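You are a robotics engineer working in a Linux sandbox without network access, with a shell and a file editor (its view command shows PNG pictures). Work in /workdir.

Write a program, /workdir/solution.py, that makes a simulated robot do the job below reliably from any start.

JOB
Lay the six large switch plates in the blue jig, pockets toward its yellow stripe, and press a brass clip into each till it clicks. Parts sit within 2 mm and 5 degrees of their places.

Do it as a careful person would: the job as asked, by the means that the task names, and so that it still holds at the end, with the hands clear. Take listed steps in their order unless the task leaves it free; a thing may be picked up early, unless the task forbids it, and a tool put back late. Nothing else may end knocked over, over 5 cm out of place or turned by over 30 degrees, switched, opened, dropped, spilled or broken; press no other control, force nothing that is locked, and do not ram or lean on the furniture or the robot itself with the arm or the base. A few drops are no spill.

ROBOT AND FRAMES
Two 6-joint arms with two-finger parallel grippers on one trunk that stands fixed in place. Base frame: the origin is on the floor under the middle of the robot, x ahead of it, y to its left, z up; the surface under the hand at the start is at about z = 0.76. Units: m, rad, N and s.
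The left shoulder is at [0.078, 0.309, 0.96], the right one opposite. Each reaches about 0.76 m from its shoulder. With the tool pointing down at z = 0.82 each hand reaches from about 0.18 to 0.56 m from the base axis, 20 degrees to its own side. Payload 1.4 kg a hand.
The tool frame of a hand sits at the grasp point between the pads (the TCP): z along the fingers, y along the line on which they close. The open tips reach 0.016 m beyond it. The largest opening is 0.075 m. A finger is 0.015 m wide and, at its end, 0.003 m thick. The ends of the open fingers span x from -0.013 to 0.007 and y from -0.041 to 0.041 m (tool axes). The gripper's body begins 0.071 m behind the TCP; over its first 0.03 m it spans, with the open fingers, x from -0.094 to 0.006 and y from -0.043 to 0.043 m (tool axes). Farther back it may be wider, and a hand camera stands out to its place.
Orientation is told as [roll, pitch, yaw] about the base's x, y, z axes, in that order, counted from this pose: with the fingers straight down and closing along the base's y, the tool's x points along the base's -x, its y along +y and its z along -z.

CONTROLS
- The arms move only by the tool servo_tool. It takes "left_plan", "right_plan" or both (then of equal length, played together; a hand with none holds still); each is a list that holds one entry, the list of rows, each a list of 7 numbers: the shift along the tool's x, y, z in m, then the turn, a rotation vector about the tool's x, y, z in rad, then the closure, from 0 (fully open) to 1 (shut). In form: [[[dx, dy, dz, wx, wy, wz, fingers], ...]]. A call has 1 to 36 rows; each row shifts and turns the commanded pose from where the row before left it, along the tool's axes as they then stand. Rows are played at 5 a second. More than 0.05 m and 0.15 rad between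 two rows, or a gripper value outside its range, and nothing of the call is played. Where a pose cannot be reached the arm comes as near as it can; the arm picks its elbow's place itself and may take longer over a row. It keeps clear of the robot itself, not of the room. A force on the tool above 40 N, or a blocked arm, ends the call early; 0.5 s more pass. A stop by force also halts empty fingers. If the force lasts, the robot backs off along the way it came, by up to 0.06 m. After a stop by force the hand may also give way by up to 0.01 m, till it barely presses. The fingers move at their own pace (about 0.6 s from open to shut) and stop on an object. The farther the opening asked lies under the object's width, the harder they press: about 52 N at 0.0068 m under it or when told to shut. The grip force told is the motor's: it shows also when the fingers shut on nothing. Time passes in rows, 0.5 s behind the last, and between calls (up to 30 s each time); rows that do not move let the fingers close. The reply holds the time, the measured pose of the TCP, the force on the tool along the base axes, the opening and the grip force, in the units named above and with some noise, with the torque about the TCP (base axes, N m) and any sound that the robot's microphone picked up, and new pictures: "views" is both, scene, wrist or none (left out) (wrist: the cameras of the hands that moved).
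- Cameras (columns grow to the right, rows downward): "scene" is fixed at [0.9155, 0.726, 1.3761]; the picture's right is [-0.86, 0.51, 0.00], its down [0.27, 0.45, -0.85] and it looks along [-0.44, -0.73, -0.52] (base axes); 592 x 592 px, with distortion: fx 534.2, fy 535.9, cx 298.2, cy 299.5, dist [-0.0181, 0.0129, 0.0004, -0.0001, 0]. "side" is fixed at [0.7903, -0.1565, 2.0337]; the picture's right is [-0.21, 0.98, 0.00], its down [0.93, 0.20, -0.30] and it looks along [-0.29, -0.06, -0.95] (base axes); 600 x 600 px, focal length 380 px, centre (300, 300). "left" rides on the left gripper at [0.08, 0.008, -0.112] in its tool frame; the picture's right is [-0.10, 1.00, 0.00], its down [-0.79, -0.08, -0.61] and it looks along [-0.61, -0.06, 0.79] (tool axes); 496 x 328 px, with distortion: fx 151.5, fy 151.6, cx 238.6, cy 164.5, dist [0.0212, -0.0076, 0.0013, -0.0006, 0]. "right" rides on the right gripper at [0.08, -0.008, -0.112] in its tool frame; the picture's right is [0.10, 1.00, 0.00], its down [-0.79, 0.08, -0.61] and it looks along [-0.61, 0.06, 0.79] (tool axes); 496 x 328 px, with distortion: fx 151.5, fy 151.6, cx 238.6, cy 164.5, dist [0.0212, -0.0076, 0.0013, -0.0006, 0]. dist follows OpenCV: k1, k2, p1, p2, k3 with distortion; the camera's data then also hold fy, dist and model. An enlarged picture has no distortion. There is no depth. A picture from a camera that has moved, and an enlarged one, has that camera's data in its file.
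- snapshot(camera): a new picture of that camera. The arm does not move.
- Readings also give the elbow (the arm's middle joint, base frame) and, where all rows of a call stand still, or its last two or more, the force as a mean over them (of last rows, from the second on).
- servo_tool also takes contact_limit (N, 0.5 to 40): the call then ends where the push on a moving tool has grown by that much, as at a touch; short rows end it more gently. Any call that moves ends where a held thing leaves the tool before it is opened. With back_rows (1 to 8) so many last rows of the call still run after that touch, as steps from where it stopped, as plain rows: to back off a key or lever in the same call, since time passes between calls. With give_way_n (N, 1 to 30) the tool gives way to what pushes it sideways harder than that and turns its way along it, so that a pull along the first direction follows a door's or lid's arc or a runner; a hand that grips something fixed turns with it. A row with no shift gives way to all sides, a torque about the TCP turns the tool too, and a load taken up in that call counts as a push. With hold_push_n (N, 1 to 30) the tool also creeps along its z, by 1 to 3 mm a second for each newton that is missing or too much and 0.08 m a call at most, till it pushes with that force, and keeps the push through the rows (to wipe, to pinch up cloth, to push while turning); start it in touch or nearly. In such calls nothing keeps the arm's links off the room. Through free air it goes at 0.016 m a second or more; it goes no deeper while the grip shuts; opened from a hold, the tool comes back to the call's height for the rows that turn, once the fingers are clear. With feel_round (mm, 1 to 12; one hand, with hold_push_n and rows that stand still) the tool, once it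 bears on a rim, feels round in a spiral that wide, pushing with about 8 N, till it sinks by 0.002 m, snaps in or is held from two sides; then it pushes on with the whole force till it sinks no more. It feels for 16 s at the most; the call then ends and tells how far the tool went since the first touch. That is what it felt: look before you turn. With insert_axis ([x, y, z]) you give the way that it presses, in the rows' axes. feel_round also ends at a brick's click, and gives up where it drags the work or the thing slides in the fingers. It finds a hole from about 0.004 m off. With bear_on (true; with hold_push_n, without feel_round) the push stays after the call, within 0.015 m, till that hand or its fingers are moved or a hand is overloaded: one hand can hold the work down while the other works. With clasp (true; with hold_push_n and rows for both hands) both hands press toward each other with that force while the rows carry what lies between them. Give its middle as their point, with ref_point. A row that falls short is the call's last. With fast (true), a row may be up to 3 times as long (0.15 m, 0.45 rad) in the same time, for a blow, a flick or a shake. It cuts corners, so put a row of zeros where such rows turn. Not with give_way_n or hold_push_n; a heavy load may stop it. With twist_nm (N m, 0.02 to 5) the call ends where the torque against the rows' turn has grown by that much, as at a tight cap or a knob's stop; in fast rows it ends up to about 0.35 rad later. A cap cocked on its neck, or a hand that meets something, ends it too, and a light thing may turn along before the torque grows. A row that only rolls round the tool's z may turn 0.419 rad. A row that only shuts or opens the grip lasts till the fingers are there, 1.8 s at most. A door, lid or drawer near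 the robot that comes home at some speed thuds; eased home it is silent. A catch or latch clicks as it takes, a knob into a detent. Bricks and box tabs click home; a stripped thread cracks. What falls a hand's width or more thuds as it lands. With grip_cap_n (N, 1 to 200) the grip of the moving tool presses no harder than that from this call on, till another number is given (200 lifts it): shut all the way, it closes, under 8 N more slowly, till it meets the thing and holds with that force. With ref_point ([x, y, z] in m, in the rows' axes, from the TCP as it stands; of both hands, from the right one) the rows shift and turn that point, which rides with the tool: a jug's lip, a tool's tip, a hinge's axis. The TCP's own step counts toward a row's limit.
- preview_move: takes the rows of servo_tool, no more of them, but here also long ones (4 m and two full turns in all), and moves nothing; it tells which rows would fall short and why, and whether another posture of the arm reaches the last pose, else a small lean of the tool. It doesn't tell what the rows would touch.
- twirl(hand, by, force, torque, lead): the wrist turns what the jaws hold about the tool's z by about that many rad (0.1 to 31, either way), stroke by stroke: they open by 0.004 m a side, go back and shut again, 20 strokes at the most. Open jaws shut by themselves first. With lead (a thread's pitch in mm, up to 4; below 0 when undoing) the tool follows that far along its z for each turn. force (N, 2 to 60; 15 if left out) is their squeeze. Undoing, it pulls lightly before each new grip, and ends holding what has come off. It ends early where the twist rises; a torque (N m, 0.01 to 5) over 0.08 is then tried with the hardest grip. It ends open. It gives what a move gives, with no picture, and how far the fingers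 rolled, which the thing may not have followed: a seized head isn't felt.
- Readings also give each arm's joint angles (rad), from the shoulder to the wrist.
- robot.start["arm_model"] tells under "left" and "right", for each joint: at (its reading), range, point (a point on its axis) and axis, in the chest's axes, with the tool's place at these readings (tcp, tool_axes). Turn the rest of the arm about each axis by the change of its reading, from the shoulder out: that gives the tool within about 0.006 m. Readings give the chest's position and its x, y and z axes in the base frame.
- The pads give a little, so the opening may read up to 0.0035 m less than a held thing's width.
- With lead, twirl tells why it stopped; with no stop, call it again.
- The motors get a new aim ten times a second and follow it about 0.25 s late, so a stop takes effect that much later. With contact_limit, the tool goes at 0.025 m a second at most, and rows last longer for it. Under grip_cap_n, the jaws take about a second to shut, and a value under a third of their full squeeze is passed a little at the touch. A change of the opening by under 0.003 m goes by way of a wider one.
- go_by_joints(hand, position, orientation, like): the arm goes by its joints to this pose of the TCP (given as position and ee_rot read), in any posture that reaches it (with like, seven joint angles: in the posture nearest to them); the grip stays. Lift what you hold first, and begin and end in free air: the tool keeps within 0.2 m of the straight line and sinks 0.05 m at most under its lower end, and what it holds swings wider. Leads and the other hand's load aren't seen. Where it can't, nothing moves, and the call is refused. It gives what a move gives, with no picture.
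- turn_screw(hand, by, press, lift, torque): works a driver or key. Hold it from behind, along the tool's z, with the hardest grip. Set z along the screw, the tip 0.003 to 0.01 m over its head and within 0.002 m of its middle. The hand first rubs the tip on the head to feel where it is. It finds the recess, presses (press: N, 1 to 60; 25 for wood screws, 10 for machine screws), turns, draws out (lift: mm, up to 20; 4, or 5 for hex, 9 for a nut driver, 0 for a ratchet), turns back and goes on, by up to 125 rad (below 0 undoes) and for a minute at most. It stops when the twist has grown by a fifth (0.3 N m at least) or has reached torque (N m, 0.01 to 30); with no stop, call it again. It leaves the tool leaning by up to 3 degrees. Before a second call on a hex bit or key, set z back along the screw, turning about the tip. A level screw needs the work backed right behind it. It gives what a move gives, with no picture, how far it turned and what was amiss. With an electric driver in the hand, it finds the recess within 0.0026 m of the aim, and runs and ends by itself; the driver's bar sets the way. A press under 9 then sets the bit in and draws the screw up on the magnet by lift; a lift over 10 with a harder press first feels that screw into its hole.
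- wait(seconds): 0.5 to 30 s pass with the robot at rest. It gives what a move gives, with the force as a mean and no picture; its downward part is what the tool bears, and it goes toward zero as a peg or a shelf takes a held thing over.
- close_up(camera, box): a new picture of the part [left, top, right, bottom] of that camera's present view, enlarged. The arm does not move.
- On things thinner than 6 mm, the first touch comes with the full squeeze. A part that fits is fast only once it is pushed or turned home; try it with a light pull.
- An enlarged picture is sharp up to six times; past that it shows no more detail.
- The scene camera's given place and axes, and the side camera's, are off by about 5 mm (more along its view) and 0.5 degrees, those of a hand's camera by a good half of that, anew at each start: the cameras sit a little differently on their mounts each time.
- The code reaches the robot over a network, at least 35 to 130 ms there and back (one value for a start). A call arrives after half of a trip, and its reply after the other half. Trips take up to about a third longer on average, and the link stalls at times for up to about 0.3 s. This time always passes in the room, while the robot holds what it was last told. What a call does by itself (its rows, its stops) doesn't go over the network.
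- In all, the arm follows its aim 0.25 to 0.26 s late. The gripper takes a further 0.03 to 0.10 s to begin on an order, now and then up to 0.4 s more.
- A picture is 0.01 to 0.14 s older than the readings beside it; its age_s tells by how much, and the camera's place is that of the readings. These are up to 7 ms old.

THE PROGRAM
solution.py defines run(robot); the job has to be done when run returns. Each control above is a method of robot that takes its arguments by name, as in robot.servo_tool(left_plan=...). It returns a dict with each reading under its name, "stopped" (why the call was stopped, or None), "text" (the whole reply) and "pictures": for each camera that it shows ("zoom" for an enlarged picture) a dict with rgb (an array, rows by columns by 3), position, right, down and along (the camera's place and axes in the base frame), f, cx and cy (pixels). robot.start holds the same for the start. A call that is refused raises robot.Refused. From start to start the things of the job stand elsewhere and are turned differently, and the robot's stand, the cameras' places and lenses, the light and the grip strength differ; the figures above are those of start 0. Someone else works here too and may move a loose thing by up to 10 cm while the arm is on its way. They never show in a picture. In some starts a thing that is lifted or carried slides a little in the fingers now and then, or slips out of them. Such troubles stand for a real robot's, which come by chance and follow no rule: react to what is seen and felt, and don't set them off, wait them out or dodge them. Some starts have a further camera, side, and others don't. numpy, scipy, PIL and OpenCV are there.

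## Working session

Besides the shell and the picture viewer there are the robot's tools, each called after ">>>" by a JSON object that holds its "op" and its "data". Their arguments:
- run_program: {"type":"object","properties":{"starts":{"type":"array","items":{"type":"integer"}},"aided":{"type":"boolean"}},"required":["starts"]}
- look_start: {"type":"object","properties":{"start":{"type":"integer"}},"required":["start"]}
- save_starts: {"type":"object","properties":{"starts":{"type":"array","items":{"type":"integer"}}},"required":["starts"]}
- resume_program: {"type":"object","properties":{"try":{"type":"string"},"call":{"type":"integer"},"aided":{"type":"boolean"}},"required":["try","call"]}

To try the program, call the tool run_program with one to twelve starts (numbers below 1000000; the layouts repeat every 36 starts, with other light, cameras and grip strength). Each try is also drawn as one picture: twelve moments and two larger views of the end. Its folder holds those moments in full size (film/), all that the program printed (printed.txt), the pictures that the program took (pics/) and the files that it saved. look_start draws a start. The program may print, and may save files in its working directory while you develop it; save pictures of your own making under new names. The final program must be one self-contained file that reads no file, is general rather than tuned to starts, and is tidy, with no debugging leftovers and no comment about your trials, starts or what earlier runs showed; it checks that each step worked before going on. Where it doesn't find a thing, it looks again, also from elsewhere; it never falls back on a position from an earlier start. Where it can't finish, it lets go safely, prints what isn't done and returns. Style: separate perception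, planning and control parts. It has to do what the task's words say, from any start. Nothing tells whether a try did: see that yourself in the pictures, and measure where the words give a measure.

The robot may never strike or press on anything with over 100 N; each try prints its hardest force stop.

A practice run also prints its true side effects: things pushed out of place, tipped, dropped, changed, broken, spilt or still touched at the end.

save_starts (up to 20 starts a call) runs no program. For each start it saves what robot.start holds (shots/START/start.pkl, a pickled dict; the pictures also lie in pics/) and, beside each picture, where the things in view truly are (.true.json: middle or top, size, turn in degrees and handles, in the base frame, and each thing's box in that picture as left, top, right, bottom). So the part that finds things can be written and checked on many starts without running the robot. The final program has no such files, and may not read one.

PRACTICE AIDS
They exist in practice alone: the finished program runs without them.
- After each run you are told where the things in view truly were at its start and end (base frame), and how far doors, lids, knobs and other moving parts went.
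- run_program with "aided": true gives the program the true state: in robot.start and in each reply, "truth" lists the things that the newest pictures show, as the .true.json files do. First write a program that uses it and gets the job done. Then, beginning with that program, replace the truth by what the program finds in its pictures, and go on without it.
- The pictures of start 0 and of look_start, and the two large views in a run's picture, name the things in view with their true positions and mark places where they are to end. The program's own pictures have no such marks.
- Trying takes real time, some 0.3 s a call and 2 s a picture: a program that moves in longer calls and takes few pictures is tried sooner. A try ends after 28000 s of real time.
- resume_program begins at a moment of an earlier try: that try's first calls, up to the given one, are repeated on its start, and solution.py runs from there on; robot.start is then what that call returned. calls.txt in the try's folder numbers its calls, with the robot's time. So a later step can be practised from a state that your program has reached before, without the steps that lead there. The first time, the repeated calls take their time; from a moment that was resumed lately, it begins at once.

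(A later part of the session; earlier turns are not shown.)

```bash
cd /workdir && cat src/b_see.py
```

```text
# ======================================================================
# Perception
# ======================================================================

def line_edges(start, end, pieces, trim, normal=(0, 0, 1), facing=0.0):
    """Pieces of an edge, given in mm, that shows where its face is turned to the camera.

    Each piece is a row of start, end, the face's normal and the least facing.
    """
    start, end = np.array(start, float), np.array(end, float)
    along = (end - start) / np.linalg.norm(end - start)
    stops = np.linspace(start + along * trim, end - along * trim, pieces + 1) * MM
    return [np.r_[a, b, normal, facing] for a, b in zip(stops, stops[1:])]


def rectangle_edges(x0, x1, half_y, z, pieces, trim, walls=0, facing=0.0, y=0.0):
    """Edges of a level rectangle; `walls` is 1 or -1 where they border outer or inner walls."""
    corners = [(x1, y - half_y, z), (x1, y + half_y, z), (x0, y + half_y, z), (x0, y - half_y, z)]
    outward = np.array([(1, 0, 0), (0, 1, 0), (-1, 0, 0), (0, -1, 0)])
    edges = []
    for i in range(4):
        normal = walls * outward[i] if walls else (0, 0, 1)
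        edges += line_edges(corners[i], corners[(i + 1) % 4], pieces[1 - i % 2], trim, normal, facing)
    return edges


@dataclass(eq=False)
class Kind:
    """A kind of part: its size, the turn that maps it on itself, and its edges."""
    name: str
    size: np.ndarray
    period: float
    seat_depth: float
    edges: np.ndarray

    @property
    def corners(self):
        return box_corners(self.size[0] / 2, self.size[1] / 2, 0, self.size[2])


def plate_edges():
    return np.array(rectangle_edges(-27.8, 27.8, 12.35, 10, (8, 4), 2)
                    + rectangle_edges(-27.5, 27.5, 12.25, 0, (8, 4), 2, walls=1, facing=0.15)
                    + rectangle_edges(-1.3, 20.55, 6.95, 10, (5, 4), 1))


def clip_edges():
    edges = rectangle_edges(5, 10.3, 6.4, 12, (2, 4), 0.6) + rectangle_edges(-10.3, -5, 6.4, 12, (2, 4), 0.6)
    edges += rectangle_edges(-10.35, 10.35, 6.4, 0, (6, 4), 1, walls=1, facing=0.1)
    for sx, sy in itertools.product((-1, 1), repeat=2):
        for normal in ((sx, 0, 0), (0, sy, 0)):
            edges += line_edges((sx * 10.5, sy * 6.5, 0), (sx * 10.5, sy * 6.5, 11), 2, 1, normal, 0.1)
    return np.array(edges)


PLATE = Kind("plate", np.array([56, 25, 10]) * MM, 2 * np.pi, 4 * MM, plate_edges())
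CLIP = Kind("clip", np.array([21, 13, 12]) * MM, np.pi, 5 * MM, clip_edges())
CLIP_IN_PLATE = make_pose((9.65 * MM, 0, PLATE.size[2] - CLIP.seat_depth))

SLOTS = range(6)
SLOT_PITCH = 42 * MM
JIG_SIZE = np.array([90, 275.2, 12]) * MM
JIG_CORNERS = box_corners(JIG_SIZE[0] / 2, JIG_SIZE[1] / 2, -JIG_SIZE[2], 0)
JIG_OUTLINE = rectangle_edges(-45, 45, 137.6, 0, (6, 24), 6) + rectangle_edges(31.8, 41.2, 120.5, 0, (1, 24), 1)


def slot_pose(slot):
    """Where a plate sits in the jig's frame."""
    return make_pose((0, (slot - 2.5) * SLOT_PITCH, -PLATE.seat_depth))


def seat_pose(kind, slot):
    """Where a part of either kind belongs in the jig's frame."""
    return slot_pose(slot) if kind is PLATE else slot_pose(slot) @ CLIP_IN_PLATE


def jig_edges(filled=()):
    """Edges of the jig, with those of plates in the slots that are filled."""
    edges = JIG_OUTLINE + rectangle_edges(-45, 45, 137.6, -12, (6, 24), 6, walls=1, facing=0.2)
    for slot in SLOTS:
        y = slot_pose(slot)[1, 3] / MM
        if slot in filled:
            edges += rectangle_edges(-28, 28, 12.5, 6, (4, 2), 2, y=y)
        else:
            edges += rectangle_edges(-28.5, 28.5, 13.05, 0, (4, 2), 2, walls=-1, facing=0.3, y=y)
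    return np.array(edges)


class Picture:
    """An enlarged picture, the pose it was taken from, and what the hand hides in it."""

    def __init__(self, shot, pose):
        self.rgb = np.ascontiguousarray(shot["rgb"])
        self.focal, self.centre = shot["f"], np.array([shot["cx"], shot["cy"]]) - 0.5
        self.pose = pose
        self.soft = cv2.GaussianBlur(np.sqrt(self.rgb.astype(np.float32) / 255), (0, 0), 0.7)
        self.hidden = np.ones(self.rgb.shape[:2], np.uint8)
        self.hidden[2:-2, 2:-2] = 0

    def project(self, points):
        local = carry(inverse(self.pose), points)
        return local[..., :2] / np.maximum(local[..., 2:], 1e-3) * self.focal + self.centre

    def silhouette(self, solids, margin):
        """Mask of some convex solids, each given by its corners, widened by `margin` pixels."""
        mask = np.zeros_like(self.hidden)
        for corners in solids:
            hull = cv2.convexHull(np.round(self.project(corners).clip(-1e4, 1e4)).astype(np.int32))
            cv2.fillConvexPoly(mask, hull, 1)
            cv2.polylines(mask, [hull], True, 1, 2 * int(margin) + 1)
        return mask

    def hide_hand(self, tool, opening, doubt):
        solids = [box_corners(0.05, 0.08, -0.09, -0.058) + (-0.04, 0, 0)]
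        for side in (-1, 1):
            for pair in zip(FINGER_SECTIONS, FINGER_SECTIONS[1:]):
                solids.append([(x, side * (opening / 2 + y), z) for z, thickness, back in pair
                               for x in (TIP_FRONT, back) for y in (0, thickness)])
        self.hidden |= self.silhouette([carry(tool, solid) for solid in solids], 2 + doubt * self.focal / 0.14)

    def sample(self, image, pixels, outside=0):
        pixels = pixels.astype(np.float32)
        return cv2.remap(image, pixels[..., 0], pixels[..., 1], cv2.INTER_LINEAR, borderValue=outside)

    def colours(self):
        """How much each pixel is jig blue, and how much brass or yellow, from 0 to 1."""
        red, green, blue = cv2.split(cv2.GaussianBlur(self.rgb.astype(np.float32), (0, 0), 0.8))
        blueness, yellowness = (blue - red) / (blue + 15), (green - blue) / (red + 15)
        return np.dstack([(blueness - 0.3) / 0.15 + 0.5, (yellowness - 0.25) / 0.1 + 0.5]).clip(0, 1)


@dataclass
class Fit:
    """A fitted pose, the share of its edges in view, and the share of those that was confirmed."""
    pose: np.ndarray
    score: float
    seen: float


def find_edges(image, hidden, ends, reach):
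    """For each projected piece of edge: the nearest clear image edge, its normal and weight."""
    along = ends[:, 1] - ends[:, 0]
    normal = along[:, ::-1] * (1, -1) / (np.linalg.norm(along, axis=1, keepdims=True) + 1e-9)
    radius = int(2 * reach + 2)
    steps = np.arange(-radius - 1, radius + 2)
    stations = ends[:, None, 0] + along[:, None] * ((np.arange(7) + 0.5) / 7)[:, None]
    grid = (stations[:, :, None] + normal[:, None, None] * steps[:, None]).reshape(-1, len(steps), 2)
    grid = grid.astype(np.float32)
    profile = cv2.remap(image, grid[..., 0], grid[..., 1], cv2.INTER_LINEAR, borderMode=cv2.BORDER_REPLICATE)
    profile = profile.reshape(len(ends), 7, len(steps), -1).mean(1)
    covered = cv2.remap(hidden, grid[..., 0], grid[..., 1], cv2.INTER_NEAREST, borderValue=1)
    covered = covered.reshape(len(ends), 7, -1).any(1)[:, 1:-1]
    slope, steps = np.linalg.norm(profile[:, 2:] - profile[:, :-2], axis=2), steps[1:-1]
    peak = np.zeros(slope.shape, bool)
    peak[:, 1:-1] = (slope[:, 1:-1] >= slope[:, 2:]) & (slope[:, 1:-1] > slope[:, :-2])
    peak &= ~covered
    best = np.argmax(peak * np.sqrt(slope) * np.exp(-0.5 * (steps / reach) ** 2), 1).clip(1, len(steps) - 2)
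    rows = np.arange(len(ends))
    before, at, after = (slope[rows, best + i] for i in (-1, 0, 1))
    offset = steps[best] + np.clip(0.5 * (before - after) / (before - 2 * at + after - 1e-9), -0.5, 0.5)
    in_view = ~covered[:, radius]
    weight = np.clip(at / 0.03, 0, 1) ** 2 * peak[rows, best] * in_view
    return ends.mean(1) + normal * offset[:, None], normal, weight, in_view


def fit_edges(picture, edges, start, spread, reaches, prior=None, image=None, covers=()):
    """Align a model's edges with the picture, held to `prior` by six standard deviations."""
    image = picture.soft if image is None else image
    prior = start if prior is None else prior
    hidden = picture.hidden | picture.silhouette(covers, 3)
    view, stiffness, pose = inverse(picture.pose), np.asarray(spread, float) ** -2, start
    for reach in reaches:
        middles = (edges[:, :3] + edges[:, 3:6]) / 2
        sight = carry(inverse(pose), picture.pose[:3, 3]) - middles
        shown = (sight * edges[:, 6:9]).sum(1) > edges[:, 9] * np.linalg.norm(sight, axis=1)
        if not shown.any():
            return Fit(pose, 0.0, 0.0)
        middles = middles[shown]
        ends = picture.project(carry(pose, edges[shown, :6].reshape(-1, 2, 3)))
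        target, normal, weight, in_view = find_edges(image, hidden, ends, reach)
        scale = max(reach / 2.5, 0.5)
        for _ in range(4):
            local = carry(view @ pose, middles)
            miss = ((picture.project(carry(pose, middles)) - target) * normal).sum(1)
            pull = np.c_[normal, -(normal * local[:, :2]).sum(1) / local[:, 2]] * picture.focal / local[:, 2:]
            pull = pull @ (view @ pose)[:3, :3]
            jacobian = np.c_[pull, np.cross(middles, pull)]
            weighted = jacobian.T * weight / (scale ** 2 + miss ** 2) / 4
            pose = nudged(pose, -np.linalg.solve(weighted @ jacobian + np.diag(stiffness),
                                                 weighted @ miss + stiffness * step_between(prior, pose)))
    confirmed = (np.sqrt(weight) * (np.abs(miss) < 1.0)).sum()
    return Fit(pose, confirmed / max(in_view.sum(), 1), in_view.mean())


def edge_field(image, valid, blur):
    """Direction of an image's edges as a doubled angle, near 1 in length where they are clear."""
    image = cv2.GaussianBlur(image, (0, 0), blur)
    down, across = cv2.Sobel(image, -1, 0, 1) * blur / 8, cv2.Sobel(image, -1, 1, 0) * blur / 8
    dd, da, aa = (down * down).sum(2), (down * across).sum(2), (across * across).sum(2)
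    valid = cv2.erode(valid.astype(np.uint8), np.ones((5, 5), np.uint8)) > 0
    noise = max(0.004, 3 * np.sqrt(np.median((dd + aa)[valid]))) if valid.any() else 1.0
    directions = np.dstack([aa - dd, -2 * da]) * (valid / (dd + aa + noise ** 2))[..., None]
    return cv2.GaussianBlur(directions.astype(np.float32), (0, 0), blur)


class Overhead:
    """A square of a level plane as seen in a picture; rows run along x, columns along y."""

    def __init__(self, picture, centre, half, z, cell):
        self.picture, self.cell = picture, cell
        reach = int(half / cell)
        rows, columns = np.mgrid[-reach:reach + 1, -reach:reach + 1] * cell
        self.points = np.dstack([rows + centre[0], columns + centre[1], np.full(rows.shape, z)])
        self.pixels = picture.project(self.points)
        self.valid = picture.sample(picture.hidden.astype(np.float32), self.pixels, 1) < 0.01

    def warp(self, image):
        return self.picture.sample(image, self.pixels)

    def peaks(self, score, spacing, count):
        """The cells where a score is highest, at least `spacing` apart, with that score."""
        score = score.astype(np.float32)
        for _ in range(count):
            row, column = map(int, np.unravel_index(score.argmax(), score.shape))
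            yield (row, column), score[row, column]
            cv2.circle(score, (column, row), int(spacing / self.cell), -1.0, -1)

    def search(self, features, stencil, yaws, spacing, count):
        """The best matches of a stencil, each as score and pose."""
        size, half = len(features), len(stencil(0, self.cell)) // 2
        padded = (fft.next_fast_len(size + 2 * half, True),) * 2
        spectrum = fft.rfft2(features.astype(np.float32), padded, axes=(0, 1))
        scores = []
        for yaw in yaws:
            template = fft.rfft2(stencil(yaw, self.cell)[::-1, ::-1].astype(np.float32), padded, axes=(0, 1))
            scores.append(fft.irfft2((spectrum * template).sum(2), padded)[half:half + size, half:half + size])
        scores = np.array(scores)
        return [(score, make_pose(self.points[cell], rot_z(yaws[scores[:, cell[0], cell[1]].argmax()])))
                for cell, score in self.peaks(scores.max(0), spacing, count)]


def jig_stencil(yaw, cell):
    half = int(0.165 / cell)
    x, y, _ = np.moveaxis(np.dstack([*(np.mgrid[-half:half + 1, -half:half + 1] * cell),
                                     np.zeros((2 * half + 1,) * 2)]) @ rot_z(yaw), 2, 0)
    body = (abs(x) < JIG_SIZE[0] / 2) & (abs(y) < JIG_SIZE[1] / 2)
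    stripe = (abs(x - 0.0365) < 0.008) & (abs(y) < 0.12)
    around = (abs(x) < JIG_SIZE[0] / 2 + 0.02) & (abs(y) < JIG_SIZE[1] / 2 + 0.02) & ~body
    return np.dstack([(body & ~stripe) * 1.0 - around, 3.0 * stripe]) / body.sum()


def outline_stencil(kind):
    """Stencil of the edges on a part's top face."""
    top = kind.edges[kind.edges[:, 8] == 1]

    def stencil(yaw, cell):
        half = int(np.hypot(*kind.size[:2]) / 2 / cell) + 2
        starts, ends = top[:, :3] @ rot_z(yaw).T, top[:, 3:6] @ rot_z(yaw).T
        doubled = 2 * np.arctan2(*(ends - starts)[:, 1::-1].T)
        template = np.zeros((2 * half + 1, 2 * half + 1, 2))
        for share in (np.arange(6) + 0.5) / 6:
            cells = np.round((starts + share * (ends - starts))[:, :2] / cell).astype(int) + half
            np.add.at(template, tuple(cells.T), np.c_[np.cos(doubled), np.sin(doubled)])
        return template / (6 * len(top))
    return stencil


def fit_jig(picture, guess):
    """The empty jig, which may be some centimetres from the guess."""
    spread = np.r_[[0.03] * 3, [0.1] * 3]
    masks = cv2.GaussianBlur(picture.colours(), (0, 0), 1.5)
    guess = fit_edges(picture, np.array(JIG_OUTLINE), guess, spread, (20, 14, 10, 7, 5, 3), image=masks).pose
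    return fit_edges(picture, jig_edges(), guess, spread, (5, 3, 2, 1.5, 1.2))


def track_jig(picture, guess, filled, covers=()):
    """The jig in a close view, where it is within a few millimetres of the guess."""
    reach = 2 * MM * picture.focal / np.linalg.norm(picture.pose[2, 3] - guess[2, 3])
    return fit_edges(picture, jig_edges(filled), guess, [1.5 * MM] * 3 + [0.005] * 3,
                     np.geomspace(max(reach, 2), 1.3, 5), covers=covers)


def find_jig(picture):
    """The jig, found by its colours anywhere before the robot, or None."""
    z = TABLE_Z + JIG_SIZE[2]
    overhead = Overhead(picture, (0.45, 0), 0.4, z, 4 * MM)
    features = overhead.warp(picture.colours()) * overhead.valid[..., None]
    (score, guess), = overhead.search(features, jig_stencil, np.arange(0, 360, 4) * DEG, 0, 1)
    if score < 0.4:
        return None
    fit = fit_jig(picture, guess)
    return fit if fit.score > 0.7 and fit.seen > 0.5 else None


def brassiness(picture, pose):
    """How well a clip at this pose stands out in brass against what is round it, from 0 to 1."""
    corners = [carry(pose, CLIP.corners)]
    scale = picture.focal * MM / np.linalg.norm(pose[:3, 3] - picture.pose[:3, 3])
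    inside, near, far = (picture.silhouette(corners, margin * scale) > 0 for margin in (0, 2, 6))
    brass, shown = picture.colours()[..., 1], picture.hidden == 0
    if (inside & shown).sum() < 0.3 * inside.sum() + 1:
        return 0.0
    contrast = brass[inside & shown].mean() - brass[far & ~near & shown].sum() / (far & ~near).sum()
    return float(np.clip(contrast / 0.4, 0, 1))


# Standard deviations of a part's pose where it lies on a known level face.
LYING = np.array([5 * MM, 5 * MM, 0.3 * MM, 0.008, 0.008, 0.15])


def fit_part(picture, kind, guess, spread=LYING, slack=1.5 * MM, prior=None, covers=()):
    """Refine the pose of a part that is within about `slack` of the guess."""
    reach = slack * picture.focal / np.linalg.norm(guess[:3, 3] - picture.pose[:3, 3])
    reaches = np.geomspace(max(reach, 2), 1.3, 5)
    return fit_edges(picture, kind.edges, guess, spread, reaches, prior, covers=covers)


def around(pose, *choices):
    """All poses got by nudging one with up to six lists of steps, one list for each axis."""
    steps = np.array(list(itertools.product(*choices, *[[0.0]] * (6 - len(choices)))))
    changes = np.tile(np.eye(4), (len(steps), 1, 1))
    changes[:, :3, :3], changes[:, :3, 3] = Rotation.from_rotvec(steps[:, 3:]).as_matrix(), steps[:, :3]
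    return pose @ changes


def fit_best(picture, kind, guesses, spread=LYING, count=3, covers=()):
    """Fit a part from those few of many guessed poses whose edges suit the picture best."""
    scale = picture.focal * MM / np.linalg.norm(guesses[0, :3, 3] - picture.pose[:3, 3])
    directions = edge_field(picture.soft, picture.hidden == 0, max(0.8, 0.45 * scale))
    turns, places = guesses[:, :3, :3], guesses[:, None, :3, 3]
    starts, ends, normals = (np.einsum("nij,ej->nei", turns, kind.edges[:, i:i + 3]) for i in (0, 3, 6))
    sight = picture.pose[:3, 3] - places - starts
    shown = (sight * normals).sum(2) > kind.edges[:, 9] * np.linalg.norm(sight, axis=2)
    starts, ends = picture.project(starts + places), picture.project(ends + places)
    doubled = 2 * np.arctan2(*np.moveaxis(ends - starts, 2, 0))
    found = picture.sample(directions, (starts + ends) / 2)
    agreement = (found[..., 0] * np.cos(doubled) + found[..., 1] * np.sin(doubled)) * shown
    scores = agreement.sum(1) / np.sqrt(shown.sum(1) + 10)
    fits, corners = [], np.einsum("nij,ej->nei", turns, kind.corners) + places
    for _ in range(count):
        best = scores.argmax()
        fits.append(fit_part(picture, kind, guesses[best], spread, 1 * MM, covers=covers))
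        scores[np.abs(corners - corners[best]).max((1, 2)) < 3 * MM] = -np.inf
    return max(fits, key=lambda fit: fit.score)


def fit_held(picture, kind, guess, quarter):
    """Refine the pose of a part in the fingers, which close along its y axis if `quarter` is even."""
    axis = 1 - quarter % 2
    spread = np.array([2 * MM, 2 * MM, 0.5 * MM, 0.01, 0.01, 0.01])
    spread[axis], spread[3 + axis] = 0.4 * MM, 0.03
    fit = fit_part(picture, kind, guess, spread, 1.5 * MM)
    if fit.score < 0.8:
        slides = [np.arange(-9, 10) * MM, np.arange(-9, 10) * MM, np.arange(-6, 4, 1.5) * MM, [0], [0]]
        slides[axis], slides[3 + axis] = [0], np.arange(-7, 8) * 0.05
        slid = fit_best(picture, kind, around(guess, *slides), spread)
        if slid.score > fit.score + 0.1:
            return slid
    return fit


def plate_candidates(picture, centre, half, floor):
    overhead = Overhead(picture, centre, half + 0.03, floor + PLATE.size[2], 1 * MM)
    edges = edge_field(overhead.warp(picture.soft), overhead.valid, 0.8)
    calm = np.clip(1.6 - 2 * cv2.blur(np.linalg.norm(edges, axis=2), (25, 25)), 0, 1)
    steps = np.arange(-3, 4) * 1.2 * MM
    for score, pose in overhead.search(edges * calm[..., None], outline_stencil(PLATE), np.arange(0, 360, 5) * DEG, 0.012, 8):
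        if score > 0.15:
            yield around(raised(pose, -PLATE.size[2]), steps, steps, [0], [0], [0], (-0.05, 0, 0.05, np.pi))


def clip_candidates(picture, centre, half, floor):
    overhead = Overhead(picture, centre, half + 0.02, floor + CLIP.size[2] / 2, 1 * MM)
    brass = overhead.warp(picture.colours()[..., 1])
    blobs = cv2.GaussianBlur(brass, (0, 0), 6) - cv2.GaussianBlur(brass, (0, 0), 16)
    steps = np.arange(-5, 6) * MM
    for cell, score in overhead.peaks(blobs, 0.012, 8):
        if score > 0.2:
            start = make_pose((*overhead.points[cell][:2], floor))
            yield around(start, steps, steps, [0], [0], [0], np.arange(0, 180, 10) * DEG)


def find_parts(picture, kind, centre, half, floor=TABLE_Z):
    """Upright parts of a kind within about `half` of a place, the surest first."""
    candidates = plate_candidates if kind is PLATE else clip_candidates
    fits = [fit_best(picture, kind, guesses, count=2) for guesses in candidates(picture, centre, half, floor)]
    for fit in fits:
        fit.score *= brassiness(picture, fit.pose) if kind is CLIP else 1
    found = []
    for fit in sorted(fits, key=lambda fit: -fit.score):
        if fit.score > 0.7 and fit.seen > 0.8 and all(distance(fit.pose, f.pose) > kind.size[1] for f in found):
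            found.append(fit)
    return found


class Clutter:
    """A map of where the table has looked plain, apart from the parts found on it."""

    CENTRE, HALF, CELL = np.array([0.45, 0.0]), 0.55, 2 * MM

    def __init__(self):
        self.level = np.ones((2 * int(self.HALF / self.CELL) + 1,) * 2, np.float32)

    def add(self, picture, solids):
        overhead = Overhead(picture, self.CENTRE, self.HALF, TABLE_Z, self.CELL)
        image = cv2.GaussianBlur(picture.soft, (0, 0), 1.0)
        contrast = np.abs(cv2.Laplacian(image, -1, ksize=5)).max(2) * (picture.silhouette(solids, 10) == 0)
        level = overhead.warp(cv2.dilate(contrast, np.ones((3, 3))))
        near = np.linalg.norm(overhead.points - picture.pose[:3, 3], axis=2) < 0.45
        self.level = np.where(overhead.valid & near, np.minimum(self.level, level), self.level)

    def at(self, points):
        """The share of some points of the table that did not look plain."""
        cells = np.round((points[:, :2] - self.CENTRE) / self.CELL).astype(int) + len(self.level) // 2
        return (self.level[tuple(cells.clip(0, len(self.level) - 1).T)] > 0.5).mean()


def find_fingertips(picture, jig):
    """Pixels of the two fingertips against the jig, left one first, or None."""
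    face = [(x, y, 0) for x in (-0.04, 0.027) for y in (-0.12, 0.12)]
    backdrop = picture.silhouette([carry(jig, face)], 0)
    fingers = cv2.morphologyEx((picture.colours()[..., 0] < 0.5) * backdrop, cv2.MORPH_OPEN, np.ones((3, 3)))
    count, labels, stats, _ = cv2.connectedComponentsWithStats(fingers)
    if count < 3:
        return None
    tips = []
    for label in 1 + np.argsort(stats[1:, cv2.CC_STAT_AREA])[-2:]:
        top = stats[label, cv2.CC_STAT_TOP]
        column = np.nonzero(labels[top:top + 4] == label)[1].mean()
        if top < 4 or not backdrop[top - 4, int(column)]:
            return None
        tips.append((column, top - 0.5))
    return np.array(sorted(tips))


def fingertip_points(opening):
    """The points of the tool that `find_fingertips` sees."""
    return np.array([(TIP_FRONT, side * (opening / 2 + 2 * MM), TIP_Z) for side in (-1, 1)])


class Calibration:
    """Fits both arm models and the jig's place to views of the jig and of the fingertips."""

    def __init__(self, models):
        self.models = models
        self.jig_views = {model: [] for model in models}
        self.tip_views = {model: [] for model in models}
        self.touch_views = {model: [] for model in models}
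        self.jig = None

    def add_jig(self, model, q, play, picture, pose):
        self.jig_views[model].append((q, play, inverse(picture.pose) @ pose))
        if self.jig is None:
            self.jig = make_pose((*pose[:2, 3], TABLE_Z + JIG_SIZE[2]), rot_z(yaw_of(pose)))

    def add_tips(self, model, opening, picture, pixels):
        self.tip_views[model].append((opening, (pixels - picture.centre) / picture.focal))

    def add_touch(self, model, picture, pose):
        """Note a view of the jig taken while the fingertips rest on it."""
        self.touch_views[model].append(inverse(pose) @ picture.pose)

    def misses(self, model, jig):
        """How far the model misses each of its views, in standard deviations."""
        mount, misses = model.mount, []
        for q, play, seen in self.jig_views[model]:
            miss = step_between(jig, model.actual(q, play) @ mount @ seen)
            misses.append(miss / (0.4 * MM, 0.4 * MM, 0.5 * MM, 0.002, 0.004, 0.0015))
        for camera in self.touch_views[model]:
            misses.append(carry(camera @ inverse(mount), [(0, 0, TIP_Z)])[:, 2] / (0.1 * MM))
        for opening, rays in self.tip_views[model]:
            local = carry(inverse(mount), fingertip_points(opening))
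            misses.append((local[:, :2] / local[:, 2:] - rays).ravel() / 0.001)
        return misses

    def solve(self, models):
        count = len(ArmModel.TYPICAL)
        start = self.jig

        def residuals(x):
            self.jig = nudged(start, (x[0] * 0.01, x[1] * 0.01, 0, 0, 0, x[2] * 0.02))
            terms = [x[3:]]
            for model, errors in zip(models, x[3:].reshape(-1, count)):
                model.errors = ArmModel.TYPICAL + errors * ArmModel.SPREAD
                terms += [miss / (1 + (miss / 3) ** 2) ** 0.25 for miss in self.misses(model, self.jig)]
            return np.concatenate(terms)

        x = np.concatenate([np.zeros(3)] + [(m.errors - ArmModel.TYPICAL) / ArmModel.SPREAD for m in models])
        residuals(least_squares(residuals, x, max_nfev=25, ftol=1e-4).x)
```

```bash
cd /workdir && cat src/c_plan.py src/d_ctl.py
```

```text
# ======================================================================
# Planning
# ======================================================================

def park_joints(side):
    return np.array([0.75 * side, 0.1, 0.0, -0.15, 0.0, 0.0])


def view_pose(model, point, yaw, tilt, span, angle=18 * DEG, roll=0.0):
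    """Tool pose whose camera is `span` from a point and sees it `angle` off the tool's z.

    The fingertips are 30 degrees off; points at smaller angles are clear of them.
    """
    rotation = hand_rotation(yaw, tilt, roll)
    sight = rotation @ (-np.sin(angle), 0, np.cos(angle))
    return make_pose(np.asarray(point) - span * sight - rotation @ model.mount[:3, 3], rotation)


def lowest_point(model, tool):
    """Height above the table of the fingertips or the camera, whichever is lower."""
    tip, camera = carry(tool, [(0, 0, TIP_Z), model.mount[:3, 3]])[:, 2]
    return min(tip, camera - 0.02) - TABLE_Z


def plan_view(model, point, span, tilt=0.0, turn=0.0, roll=0.0, angle=18 * DEG, clearance=0.04):
    """A pose that views the point much as asked and that the arm reaches, or None."""
    for more_span, more_tilt in itertools.product((0, 0.04, 0.08, 0.14, 0.2), np.arange(0, 45, 5) * DEG):
        if tilt + more_tilt < 42 * DEG:
            pose = view_pose(model, point, model.bearing(point) + turn, tilt + more_tilt, span + more_span, angle, roll)
            out = np.hypot(*(pose[:2, 3] - model.base[:2]))
            if model.slack(pose) > 0.05 and lowest_point(model, pose) > clearance and out > 0.2 and pose[0, 3] > 0.24:
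                return pose
    return None


def plan_lift(model, pose, height):
    """The pose `height` higher, drawn in toward the shoulder as far as the arm needs."""
    inward = rot_z(model.bearing(pose[:3, 3])) @ (-1, 0, 0)
    options = [make_pose(inward * pull) @ raised(pose, height) for pull in np.arange(0, 0.1, 0.002)]
    return next((option for option in options if model.slack(option) > 0), max(options, key=model.slack))


def survey_points(model, shift=0.0):
    """Places on the table that together cover one arm's reach; `shift` moves them between those."""
    rings = ((0.3, (-40, 0, 40)), (0.41, (42, 18, -6, -30)), (0.52, (-28, -8, 12, 32)), (0.64, (26, 10, -6, -22)))
    return [model.base * (1, 1, 0) + rot_z(-model.side * (bearing + 10 * shift) * DEG) @ (out + 0.05 * shift, 0, TABLE_Z)
            for out, bearings in rings for bearing in bearings]


@dataclass(eq=False)
class Part:
    """A loose part where it was last seen, and the grasps that failed on it."""
    kind: Kind
    pose: np.ndarray
    failed: list = field(default_factory=list)


class Obstacles:
    """Boxes to keep clear of, each given by the pose of its foot and its size."""

    def __init__(self, boxes):
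        self.frames = np.array([inverse(pose @ make_pose((0, 0, size[2] / 2))) for pose, size in boxes])
        self.halves = np.array([size / 2 for _, size in boxes])

    def room(self, points):
        """Least distance of some points from the boxes; below 0 inside one."""
        local = np.einsum("bij,pj->pbi", self.frames[:, :3, :3], points) + self.frames[:, :3, 3]
        return (np.abs(local) - self.halves).max(2).min()


HOVER = 0.018
TILTS = np.arange(0, 49, 3) * DEG
SEATING_TILTS = TILTS[:8]


@dataclass
class Grasp:
    """A way to hold a part: the hand faces `quarter` right angles from the part's x axis."""
    kind: Kind
    quarter: int
    tilt: float
    ahead: float = 0.0
    gap: float = 7 * MM

    @property
    def width(self):
        return self.kind.size[1 - self.quarter % 2]

    @property
    def hold(self):
        """The tool's pose in the part's frame; for seating, the fingertips stay clear of the seat's rim."""
        height = self.kind.size[2] - 4.8 * MM if self.tilt <= SEATING_TILTS[-1] else 3.5 * MM
        upright = 1 - self.tilt / (45 * DEG)
        corner = rot_z(self.quarter * np.pi / 2) @ (self.ahead - upright * TIP_FRONT, 0, height)
        rotation = hand_rotation(self.quarter * np.pi / 2, self.tilt)
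        return make_pose(corner - rotation @ (TIP_FRONT, 0, TIP_Z), rotation)

    @property
    def outline(self):
        """Points on the opened fingers and under the camera, in the tool frame."""
        fingers = [(x, side * (self.width / 2 + y), z) for z, thickness, back in FINGER_SECTIONS[:3]
                   for x in np.linspace(back, TIP_FRONT, 4) for y in (0, self.gap + thickness) for side in (-1, 1)]
        return np.array(fingers + [(0.095, y, -0.098) for y in (-0.025, 0, 0.025)])


@dataclass
class Move:
    """One arm takes a part to a goal: its seat in a slot or, with no slot, a spot on the table."""
    cost: float
    model: ArmModel
    part: Part
    grasp: Grasp
    goal: np.ndarray
    slot: int = None
    held: np.ndarray = None


def backed_off(tool, length):
    return nudged(tool, (0, 0, -length, 0, 0, 0))


def plan_glide(model, tool, gap=7 * MM):
    """A far and a near pose from which the hand glides down and outward to `tool`.

    On that way no joint stands still or turns back, so that their friction is predictable.
    """
    outward = rot_z(model.bearing(tool[:3, 3]))
    return [make_pose(outward @ offset) @ tool for offset in ((-0.016, 0.005 * model.side, 0.024), (-0.36 * gap, 0, 0.006))]


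def clear_of_trunk(model, tool):
    return all(x > 0.16 for x in carry(tool, [model.mount[:3, 3], ArmModel.TOOL])[:, 0])


def strain(model, tool):
    """The cost of working at a pose: the straighter the elbow, the coarser the arm moves."""
    if model.slack(tool) < 0.02 or not clear_of_trunk(model, tool) or model.slack(plan_glide(model, tool)[0]) < 0:
        return np.inf
    return (min(model.motors(tool)[2] + 0.4, 0) / 0.3) ** 2


def tilt_cost(tilt):
    return (tilt / 0.3) ** 2 + 0.3 * (tilt > 0)


def plan_grasps(model, part, obstacles):
    """The grasps that an arm can make on a part, each with its cost, the cheapest first."""
    options = []
    if np.hypot(*(part.pose[:2, 3] - model.base[:2])) > 0.8:
        return options
    for quarter, shift in itertools.product(range(4), (0, -1, 1, -2, 2)):
        for tilt in TILTS:
            grasp = Grasp(part.kind, quarter, tilt, shift * part.kind.size[quarter % 2] / 7)
            tool = part.pose @ grasp.hold
            effort = strain(model, tool)
            if effort < np.inf:
                for grasp.gap in np.array([7, 5, 3.5, 2.5]) * MM:
                    lack = max(2 * MM - obstacles.room(carry(tool, grasp.outline)), 0)
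                    if not lack:
                        break
                cost = effort + tilt_cost(tilt) + 0.8 * abs(shift) + 0.5 * (quarter % 2) + (7 * MM - grasp.gap) / (2.5 * MM)
                options.append((cost + lack / (0.3 * MM) + 3 * part.failed.count((model.side, quarter)), grasp))
                if tilt >= SEATING_TILTS[-1] and effort < 1:
                    break
    return sorted(options, key=lambda option: option[0])


def seating_cost(model, grasp, jig, slot):
    """The cost of putting a part held like this in a slot, and the pose in which it would sit."""
    seat = jig @ seat_pose(grasp.kind, slot)
    seats = [seat @ make_pose(rotation=rot_z(turn)) for turn in np.arange(0, 6, grasp.kind.period)]
    effort, seat = min(((strain(model, seat @ grasp.hold), seat) for seat in seats), key=lambda pair: pair[0])
    return 2 * effort if effort < 2.3 and grasp.tilt <= SEATING_TILTS[-1] else np.inf, seat


def plan_seating(model, part, grasps, jig, slot):
    """The cheapest move that takes a part straight to a slot, or None."""
    best = None
    for cost, grasp in grasps:
        if best and cost >= best.cost:
            break
        if grasp.tilt <= SEATING_TILTS[-1]:
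            more, seat = seating_cost(model, grasp, jig, slot)
            if cost + more < (best.cost if best else np.inf):
                best = Move(cost + more, model, part, grasp, seat, slot)
    return best


def seating_holds(models, kind, jig, slot):
    """The cheapest holds with which a slot can be served, each as cost, arm and hold."""
    holds = []
    for model, quarter in itertools.product(models, range(4)):
        grasps = [Grasp(kind, quarter, tilt) for tilt in SEATING_TILTS]
        holds.append(min(((tilt_cost(grasp.tilt) + seating_cost(model, grasp, jig, slot)[0], model, grasp.hold)
                          for grasp in grasps), key=lambda hold: hold[0]))
    return [hold for hold in holds if hold[0] < min(cost for cost, _, _ in holds) + 2.5]


def free_spots(kind, obstacles, clutter):
    """Places on the table where a part can be put down and taken up again at any angle."""
    radius = np.hypot(*kind.size[:2]) / 2 + 0.02
    disc = np.array([(x, y, 5 * MM) for x, y in itertools.product(np.linspace(-radius, radius, 17), repeat=2)
                     if np.hypot(x, y) <= radius])
    grid = itertools.product(np.arange(0.26, 0.6, 0.02), np.arange(-0.5, 0.51, 0.02), [TABLE_Z])
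    return [spot for spot in np.array(list(grid)) if clutter.at(spot + disc) < 0.012 and obstacles.room(spot + disc) > 0]


def plan_spot(model, tool, hold, spots, next_holds, toward):
    """Where to put down a part held at `tool` so that one of the next holds can take over, or None."""
    facing = np.arctan2(-hold[0, 1], hold[1, 1])
    spots = sorted(spots, key=lambda spot: np.linalg.norm(spot - tool[:3, 3]) + np.linalg.norm(spot - toward))
    for limit in (0.6, 2.3):
        for spot, turn in itertools.product(spots, np.array([0, 30, -30, 60, -60, 90, -90]) * DEG):
            goal = make_pose(spot, rot_z(model.bearing(spot) + turn - facing))
            if (strain(model, goal @ hold) < limit and any(strain(other, goal @ then) < limit for _, other, then in next_holds)
                    and all(model.slack(step) > -0.01 and clear_of_trunk(model, step)
                            for step in plan_carry(model, tool, goal @ hold, 0.028))):
                return goal
    return None


def plan_staging(model, part, grasps, spots, next_holds, toward):
    """The cheapest move of a part to a free spot from where one of the next holds can take over."""
    tried = set()
    for cost, grasp in grasps:
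        if grasp.quarter not in tried and cost < grasps[0][0] + 3:
            tried.add(grasp.quarter)
            goal = plan_spot(model, part.pose @ grasp.hold, grasp.hold, spots, next_holds, toward)
            if goal is not None:
                return Move(cost, model, part, grasp, goal)
    return None


def upright_holds(models, kind):
    return [(0.0, model, Grasp(kind, quarter, 0).hold) for model in models for quarter in range(4)]


def plan_move(models, grasps, slots, jig, spots):
    """The next move, given for each part the grasps of each arm; None if no part can be moved."""
    parts = [part for part in grasps if any(grasps[part].values())]
    if not parts:
        return None
    kind = parts[0].kind
    holds = [seating_holds(models, kind, jig, slot) for slot in slots]
    direct, costs = {}, np.zeros((len(parts), len(slots)))
    for (i, part), (j, slot) in itertools.product(enumerate(parts), enumerate(slots)):
        moves = filter(None, (plan_seating(model, part, grasps[part][model], jig, slot) for model in models))
        direct[i, j] = min(moves, key=lambda move: move.cost, default=None)
        staged = min((options[0][0] + then + (5 if model is taker else 6 + 4 * options[0][1].tilt)
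                      for model, options in grasps[part].items() if options for then, taker, _ in holds[j]), default=100)
        if direct[i, j] and direct[i, j].cost > staged:
            direct[i, j] = None
        costs[i, j] = (direct[i, j].cost if direct[i, j] else staged) + distance(part.pose, jig @ slot_pose(slot))

    for i, j in sorted(zip(*linear_sum_assignment(costs)), key=lambda pair: costs[pair]):
        if direct[i, j]:
            return direct[i, j]
        model, options = min(((m, o) for m, o in grasps[parts[i]].items() if o), key=lambda pair: pair[1][0][0])
        for next_holds in (holds[j], upright_holds(models, kind)):
            move = plan_staging(model, parts[i], options, spots, next_holds, (jig @ slot_pose(slots[j]))[:3, 3])
            if move:
                return move
    return None


def squared(held, quarter):
    """A part's pose in the tool frame once the closing fingers have centred and squared it."""
    across = held[:3, 1 - quarter % 2]
    turn = Rotation.from_rotvec(np.cross(across * np.sign(across[1]), (0, 1, 0))).as_matrix()
    return make_pose(held[:3, 3] * (1, 0, 1), turn @ held[:3, :3])


def plan_carry(model, start, goal, height):
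    """Tool poses that lift a held part, take it across level, and end `height` over the goal."""
    turns = [model.motors(pose) for pose in (start, goal)]
    sweep = (turns[1] - turns[0]) @ (1, 0, 0, 0, 0, 1)
    sweep += wrapped(np.arctan2(*goal[1::-1, 1]) - np.arctan2(*start[1::-1, 1]) - sweep)
    unturned = make_pose(goal[:3, 3], rot_z(-sweep) @ goal[:3, :3])
    rest = Rotation.from_matrix(unturned[:3, :3] @ start[:3, :3].T).as_rotvec()
    count = int(max(distance(start, goal) / 0.022, abs(sweep) / 0.12)) + 1
    way = []
    for share in np.linspace(0, 1, count + 1):
        place = start[:3, 3] + share * (goal[:3, 3] - start[:3, 3])
        rotation = rot_z(share * sweep) @ Rotation.from_rotvec(share * rest).as_matrix() @ start[:3, :3]
        way.append(plan_lift(model, make_pose((*place[:2], goal[2, 3]), rotation), height))
    return way


def plan_insertions(model, kind, seat, held):
    """Ways to seat a held part, as lists of tool poses, the easiest for the arm first.

    The arm is too coarse to hit the seat outright.  So one corner of the part dips
    into it, is drawn against both walls, and the part is then levelled there.
    """
    stages = np.array([(3.5, 3, 1), (3.5, -4, 1), (-4.5, -4, 1), (-4.5, -4.5, 0)])
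    ways = []
    for signs in np.array(list(itertools.product((-1, 1), repeat=2))):
        corner = np.r_[signs * kind.size[:2] / 2, 0]
        dip = 2.6 * MM / kind.size[1::-1] * signs[::-1] * (-1, 1)
        way = []
        for inward, height, share in stages:
            pose = nudged(seat, (0, 0, 0, *dip * share, 0))
            aim = corner + np.r_[-signs * inward * MM, kind.seat_depth + height * MM]
            way.append(make_pose(carry(seat, aim) - carry(pose, corner)) @ pose @ inverse(held))
        if min(map(model.slack, way)) > 0:
            ways.append(way)
    return sorted(ways, key=lambda way: -model.motors(way[0])[2])


# ======================================================================
# Control of one arm
# ======================================================================

def read_pose(position, angles):
    return make_pose(position, Rotation.from_euler("xyz", angles).as_matrix() @ POINTING_DOWN)


def camera_pose(shot):
    axes = np.column_stack([shot["right"], shot["down"], shot["along"]])
    return make_pose(shot["position"], Rotation.from_matrix(axes).as_matrix())


def between(a, b, step, turn):
    """Poses on the straight way from a to b, ending with b."""
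    change = step_between(a, b)
    count = int(np.ceil(max(np.linalg.norm(change[:3]) / step, np.linalg.norm(change[3:]) / turn, 1e-6)))
    return [nudged(a, change * (i + 1) / count) for i in range(count)]


class Arm:
    """One arm with its hand and camera.  Poses are actual ones unless called nominal."""

    # How far friction makes each joint trail its aim.
    LAG = np.array([3.7, 15.5, 10.0, 10.0, 9.5, 6.8]) * 1e-3
    MOST_ROWS = 36

    def __init__(self, robot, name):
        self.robot, self.name = robot, name
        self.side = 1 if name == "left" else -1
        self.lens = robot.start["pictures"][name]
        self.aim = read_pose(robot.start[name + "_position"], robot.start[name + "_ee_rot"])
        self.model = ArmModel(self.side, inverse(self.aim) @ camera_pose(self.lens))
        self.q, self.play = self.model.solve(self.aim), np.zeros(6)
        self.opening, self.closure = robot.start[name + "_opening"], 0.0
        self.mount_doubt = 8 * MM
        self.lift, self.clicked = 0.0, False

    @property
    def pose(self):
        return self.model.actual(self.q, self.play)

    def holds(self, width):
        return self.closure == 1 and -4.5 * MM < self.opening - width < 1.5 * MM

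    @staticmethod
    def miss(pose, target):
        return np.r_[target[:3, 3] - pose[:3, 3], Rotation.from_matrix(target[:3, :3] @ pose[:3, :3].T).as_rotvec()]

    def read(self, reply):
        q = self.model.solve(read_pose(reply[self.name + "_position"], reply[self.name + "_ee_rot"]))
        self.play = np.clip(self.play + (q - self.q) / 0.004, -1, 1)
        self.q, self.opening, self.lift = q, reply[self.name + "_opening"], reply[self.name + "_force"][2]
        for sound in re.findall("snap|click|pop", str(reply.get("heard"))):
            self.clicked = sound != "pop"

    def look(self, points, margin=0.0):
        """An enlarged picture that shows these points with some margin round them."""
        camera = self.pose @ self.model.mount
        local = carry(inverse(camera), points)
        depth = np.maximum(local[:, 2:], 0.02)
        pixels = local[:, :2] / depth * self.lens["f"] + (self.lens["cx"], self.lens["cy"])
        border = margin / depth * self.lens["f"]
        frame = np.array(self.lens["rgb"].shape[1::-1], float)
        low, high = (pixels - border).min(0).clip(0, frame), (pixels + border).max(0).clip(0, frame)
        size = frame * np.clip(((high - low) / frame).max(), 1 / 6, 0.9)
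        corner = np.clip((low + high - size) / 2, 0, frame - size)
        shot = self.robot.close_up(camera=self.name, box=[*map(float, corner), *map(float, corner + size)])
        picture = Picture(shot["pictures"]["zoom"], camera)
        picture.hide_hand(self.pose, self.opening, self.mount_doubt)
        return picture

    def play_rows(self, aims, rest=0, **options):
        """Send the motors through nominal poses, then rest for some rows; gives the last reply."""
        steps, last = [], self.aim
        for aim in aims:
            for pose in between(last, aim, 0.048, 0.145):
                steps.append(step_between(last, pose))
                last = pose
        rows = [[*map(float, step), float(self.closure)] for step in steps + [np.zeros(6)] * rest]
        for first in range(0, len(rows), self.MOST_ROWS):
            options[self.name + "_plan"] = [rows[first:first + self.MOST_ROWS]]
            reply = self.robot.servo_tool(**options)
            self.read(reply)
            if reply["stopped"] or "out of reach" in reply["text"]:
                self.aim = self.model.nominal(self.q)
                raise Setback(f"the {self.name} arm stopped: {reply['stopped'] or 'out of reach'}")
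        self.aim = last
        return reply

    def follow(self, joints, rest=1, **options):
        """Go through these motor angles, aiming ahead of each joint by its lag."""
        aims, at = [], self.q
        for q in joints:
            aims.append(self.model.nominal(q + self.LAG * np.clip((q - at) / 0.003, -1, 1)))
            at = np.clip(at, q - 0.003, q + 0.003)
        return self.play_rows(aims, rest, **options)

    def swing(self, q):
        """Go by the joints, for long moves high above the table."""
        count = int(np.abs(q - self.q) @ (12, 12, 9, 7, 7, 6)) + 1
        self.follow([self.q + (q - self.q) * (i + 1) / count for i in range(count)])

    def travel(self, *poses, step=0.03, rest=1):
        """Go along straight lines through these poses."""
        way, last = [], self.pose
        for pose in poses:
            way += between(last, pose, step, 0.12)
            last = pose
        self.follow([self.model.motors(pose) for pose in way], rest)

    def rise(self, clearance):
        """Lift the hand that far above the table, drawing it in where the arm is stretched."""
        lack = clearance - lowest_point(self.model, self.pose)
        if lack > 5 * MM:
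            self.travel(plan_lift(self.model, self.pose, lack), rest=0)

    def set_opening(self, opening, rest=2):
        self.closure = float(np.clip(1 - opening / FULL_OPENING, 0, 1))
        self.play_rows([], rest)

    def press(self, start, depth):
        """Push down by aiming `depth` under a nominal pose; the soft joints turn that into force."""
        self.play_rows(between(self.aim, raised(start, -depth), 3 * MM, 0.05), rest=1)

    def relax(self):
        """Aim where the arm is, so that it stops pushing."""
        self.play_rows(between(self.aim, self.model.nominal(self.q), 8 * MM, 0.05))

    def approach(self, target, tolerance, gap=7 * MM, tries=4):
        """Glide to a pose, again and again with a corrected aim until the hand is within `tolerance`.

        Gives the largest miss in units of the tolerance, and the correction that was in use.
        """
        trim = np.zeros(3)
        for attempt in range(tries):
            aim = make_pose(trim) @ target
            far, near = plan_glide(self.model, aim, gap)
            self.travel(*[near] * (attempt > 0), far, near, aim, step=5 * MM)
            miss = target[:3, 3] - self.pose[:3, 3]
            DBG('approach', name=self.name, miss=rot_z(-self.model.bearing(target[:3, 3])) @ miss, attempt=attempt, q=self.q)
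            if (np.abs(miss) < tolerance).all() or attempt == tries - 1:
                return np.abs(miss / tolerance).max(), make_pose(trim)
            trim = np.clip(trim + 0.8 * miss, -6 * MM, 6 * MM)
```

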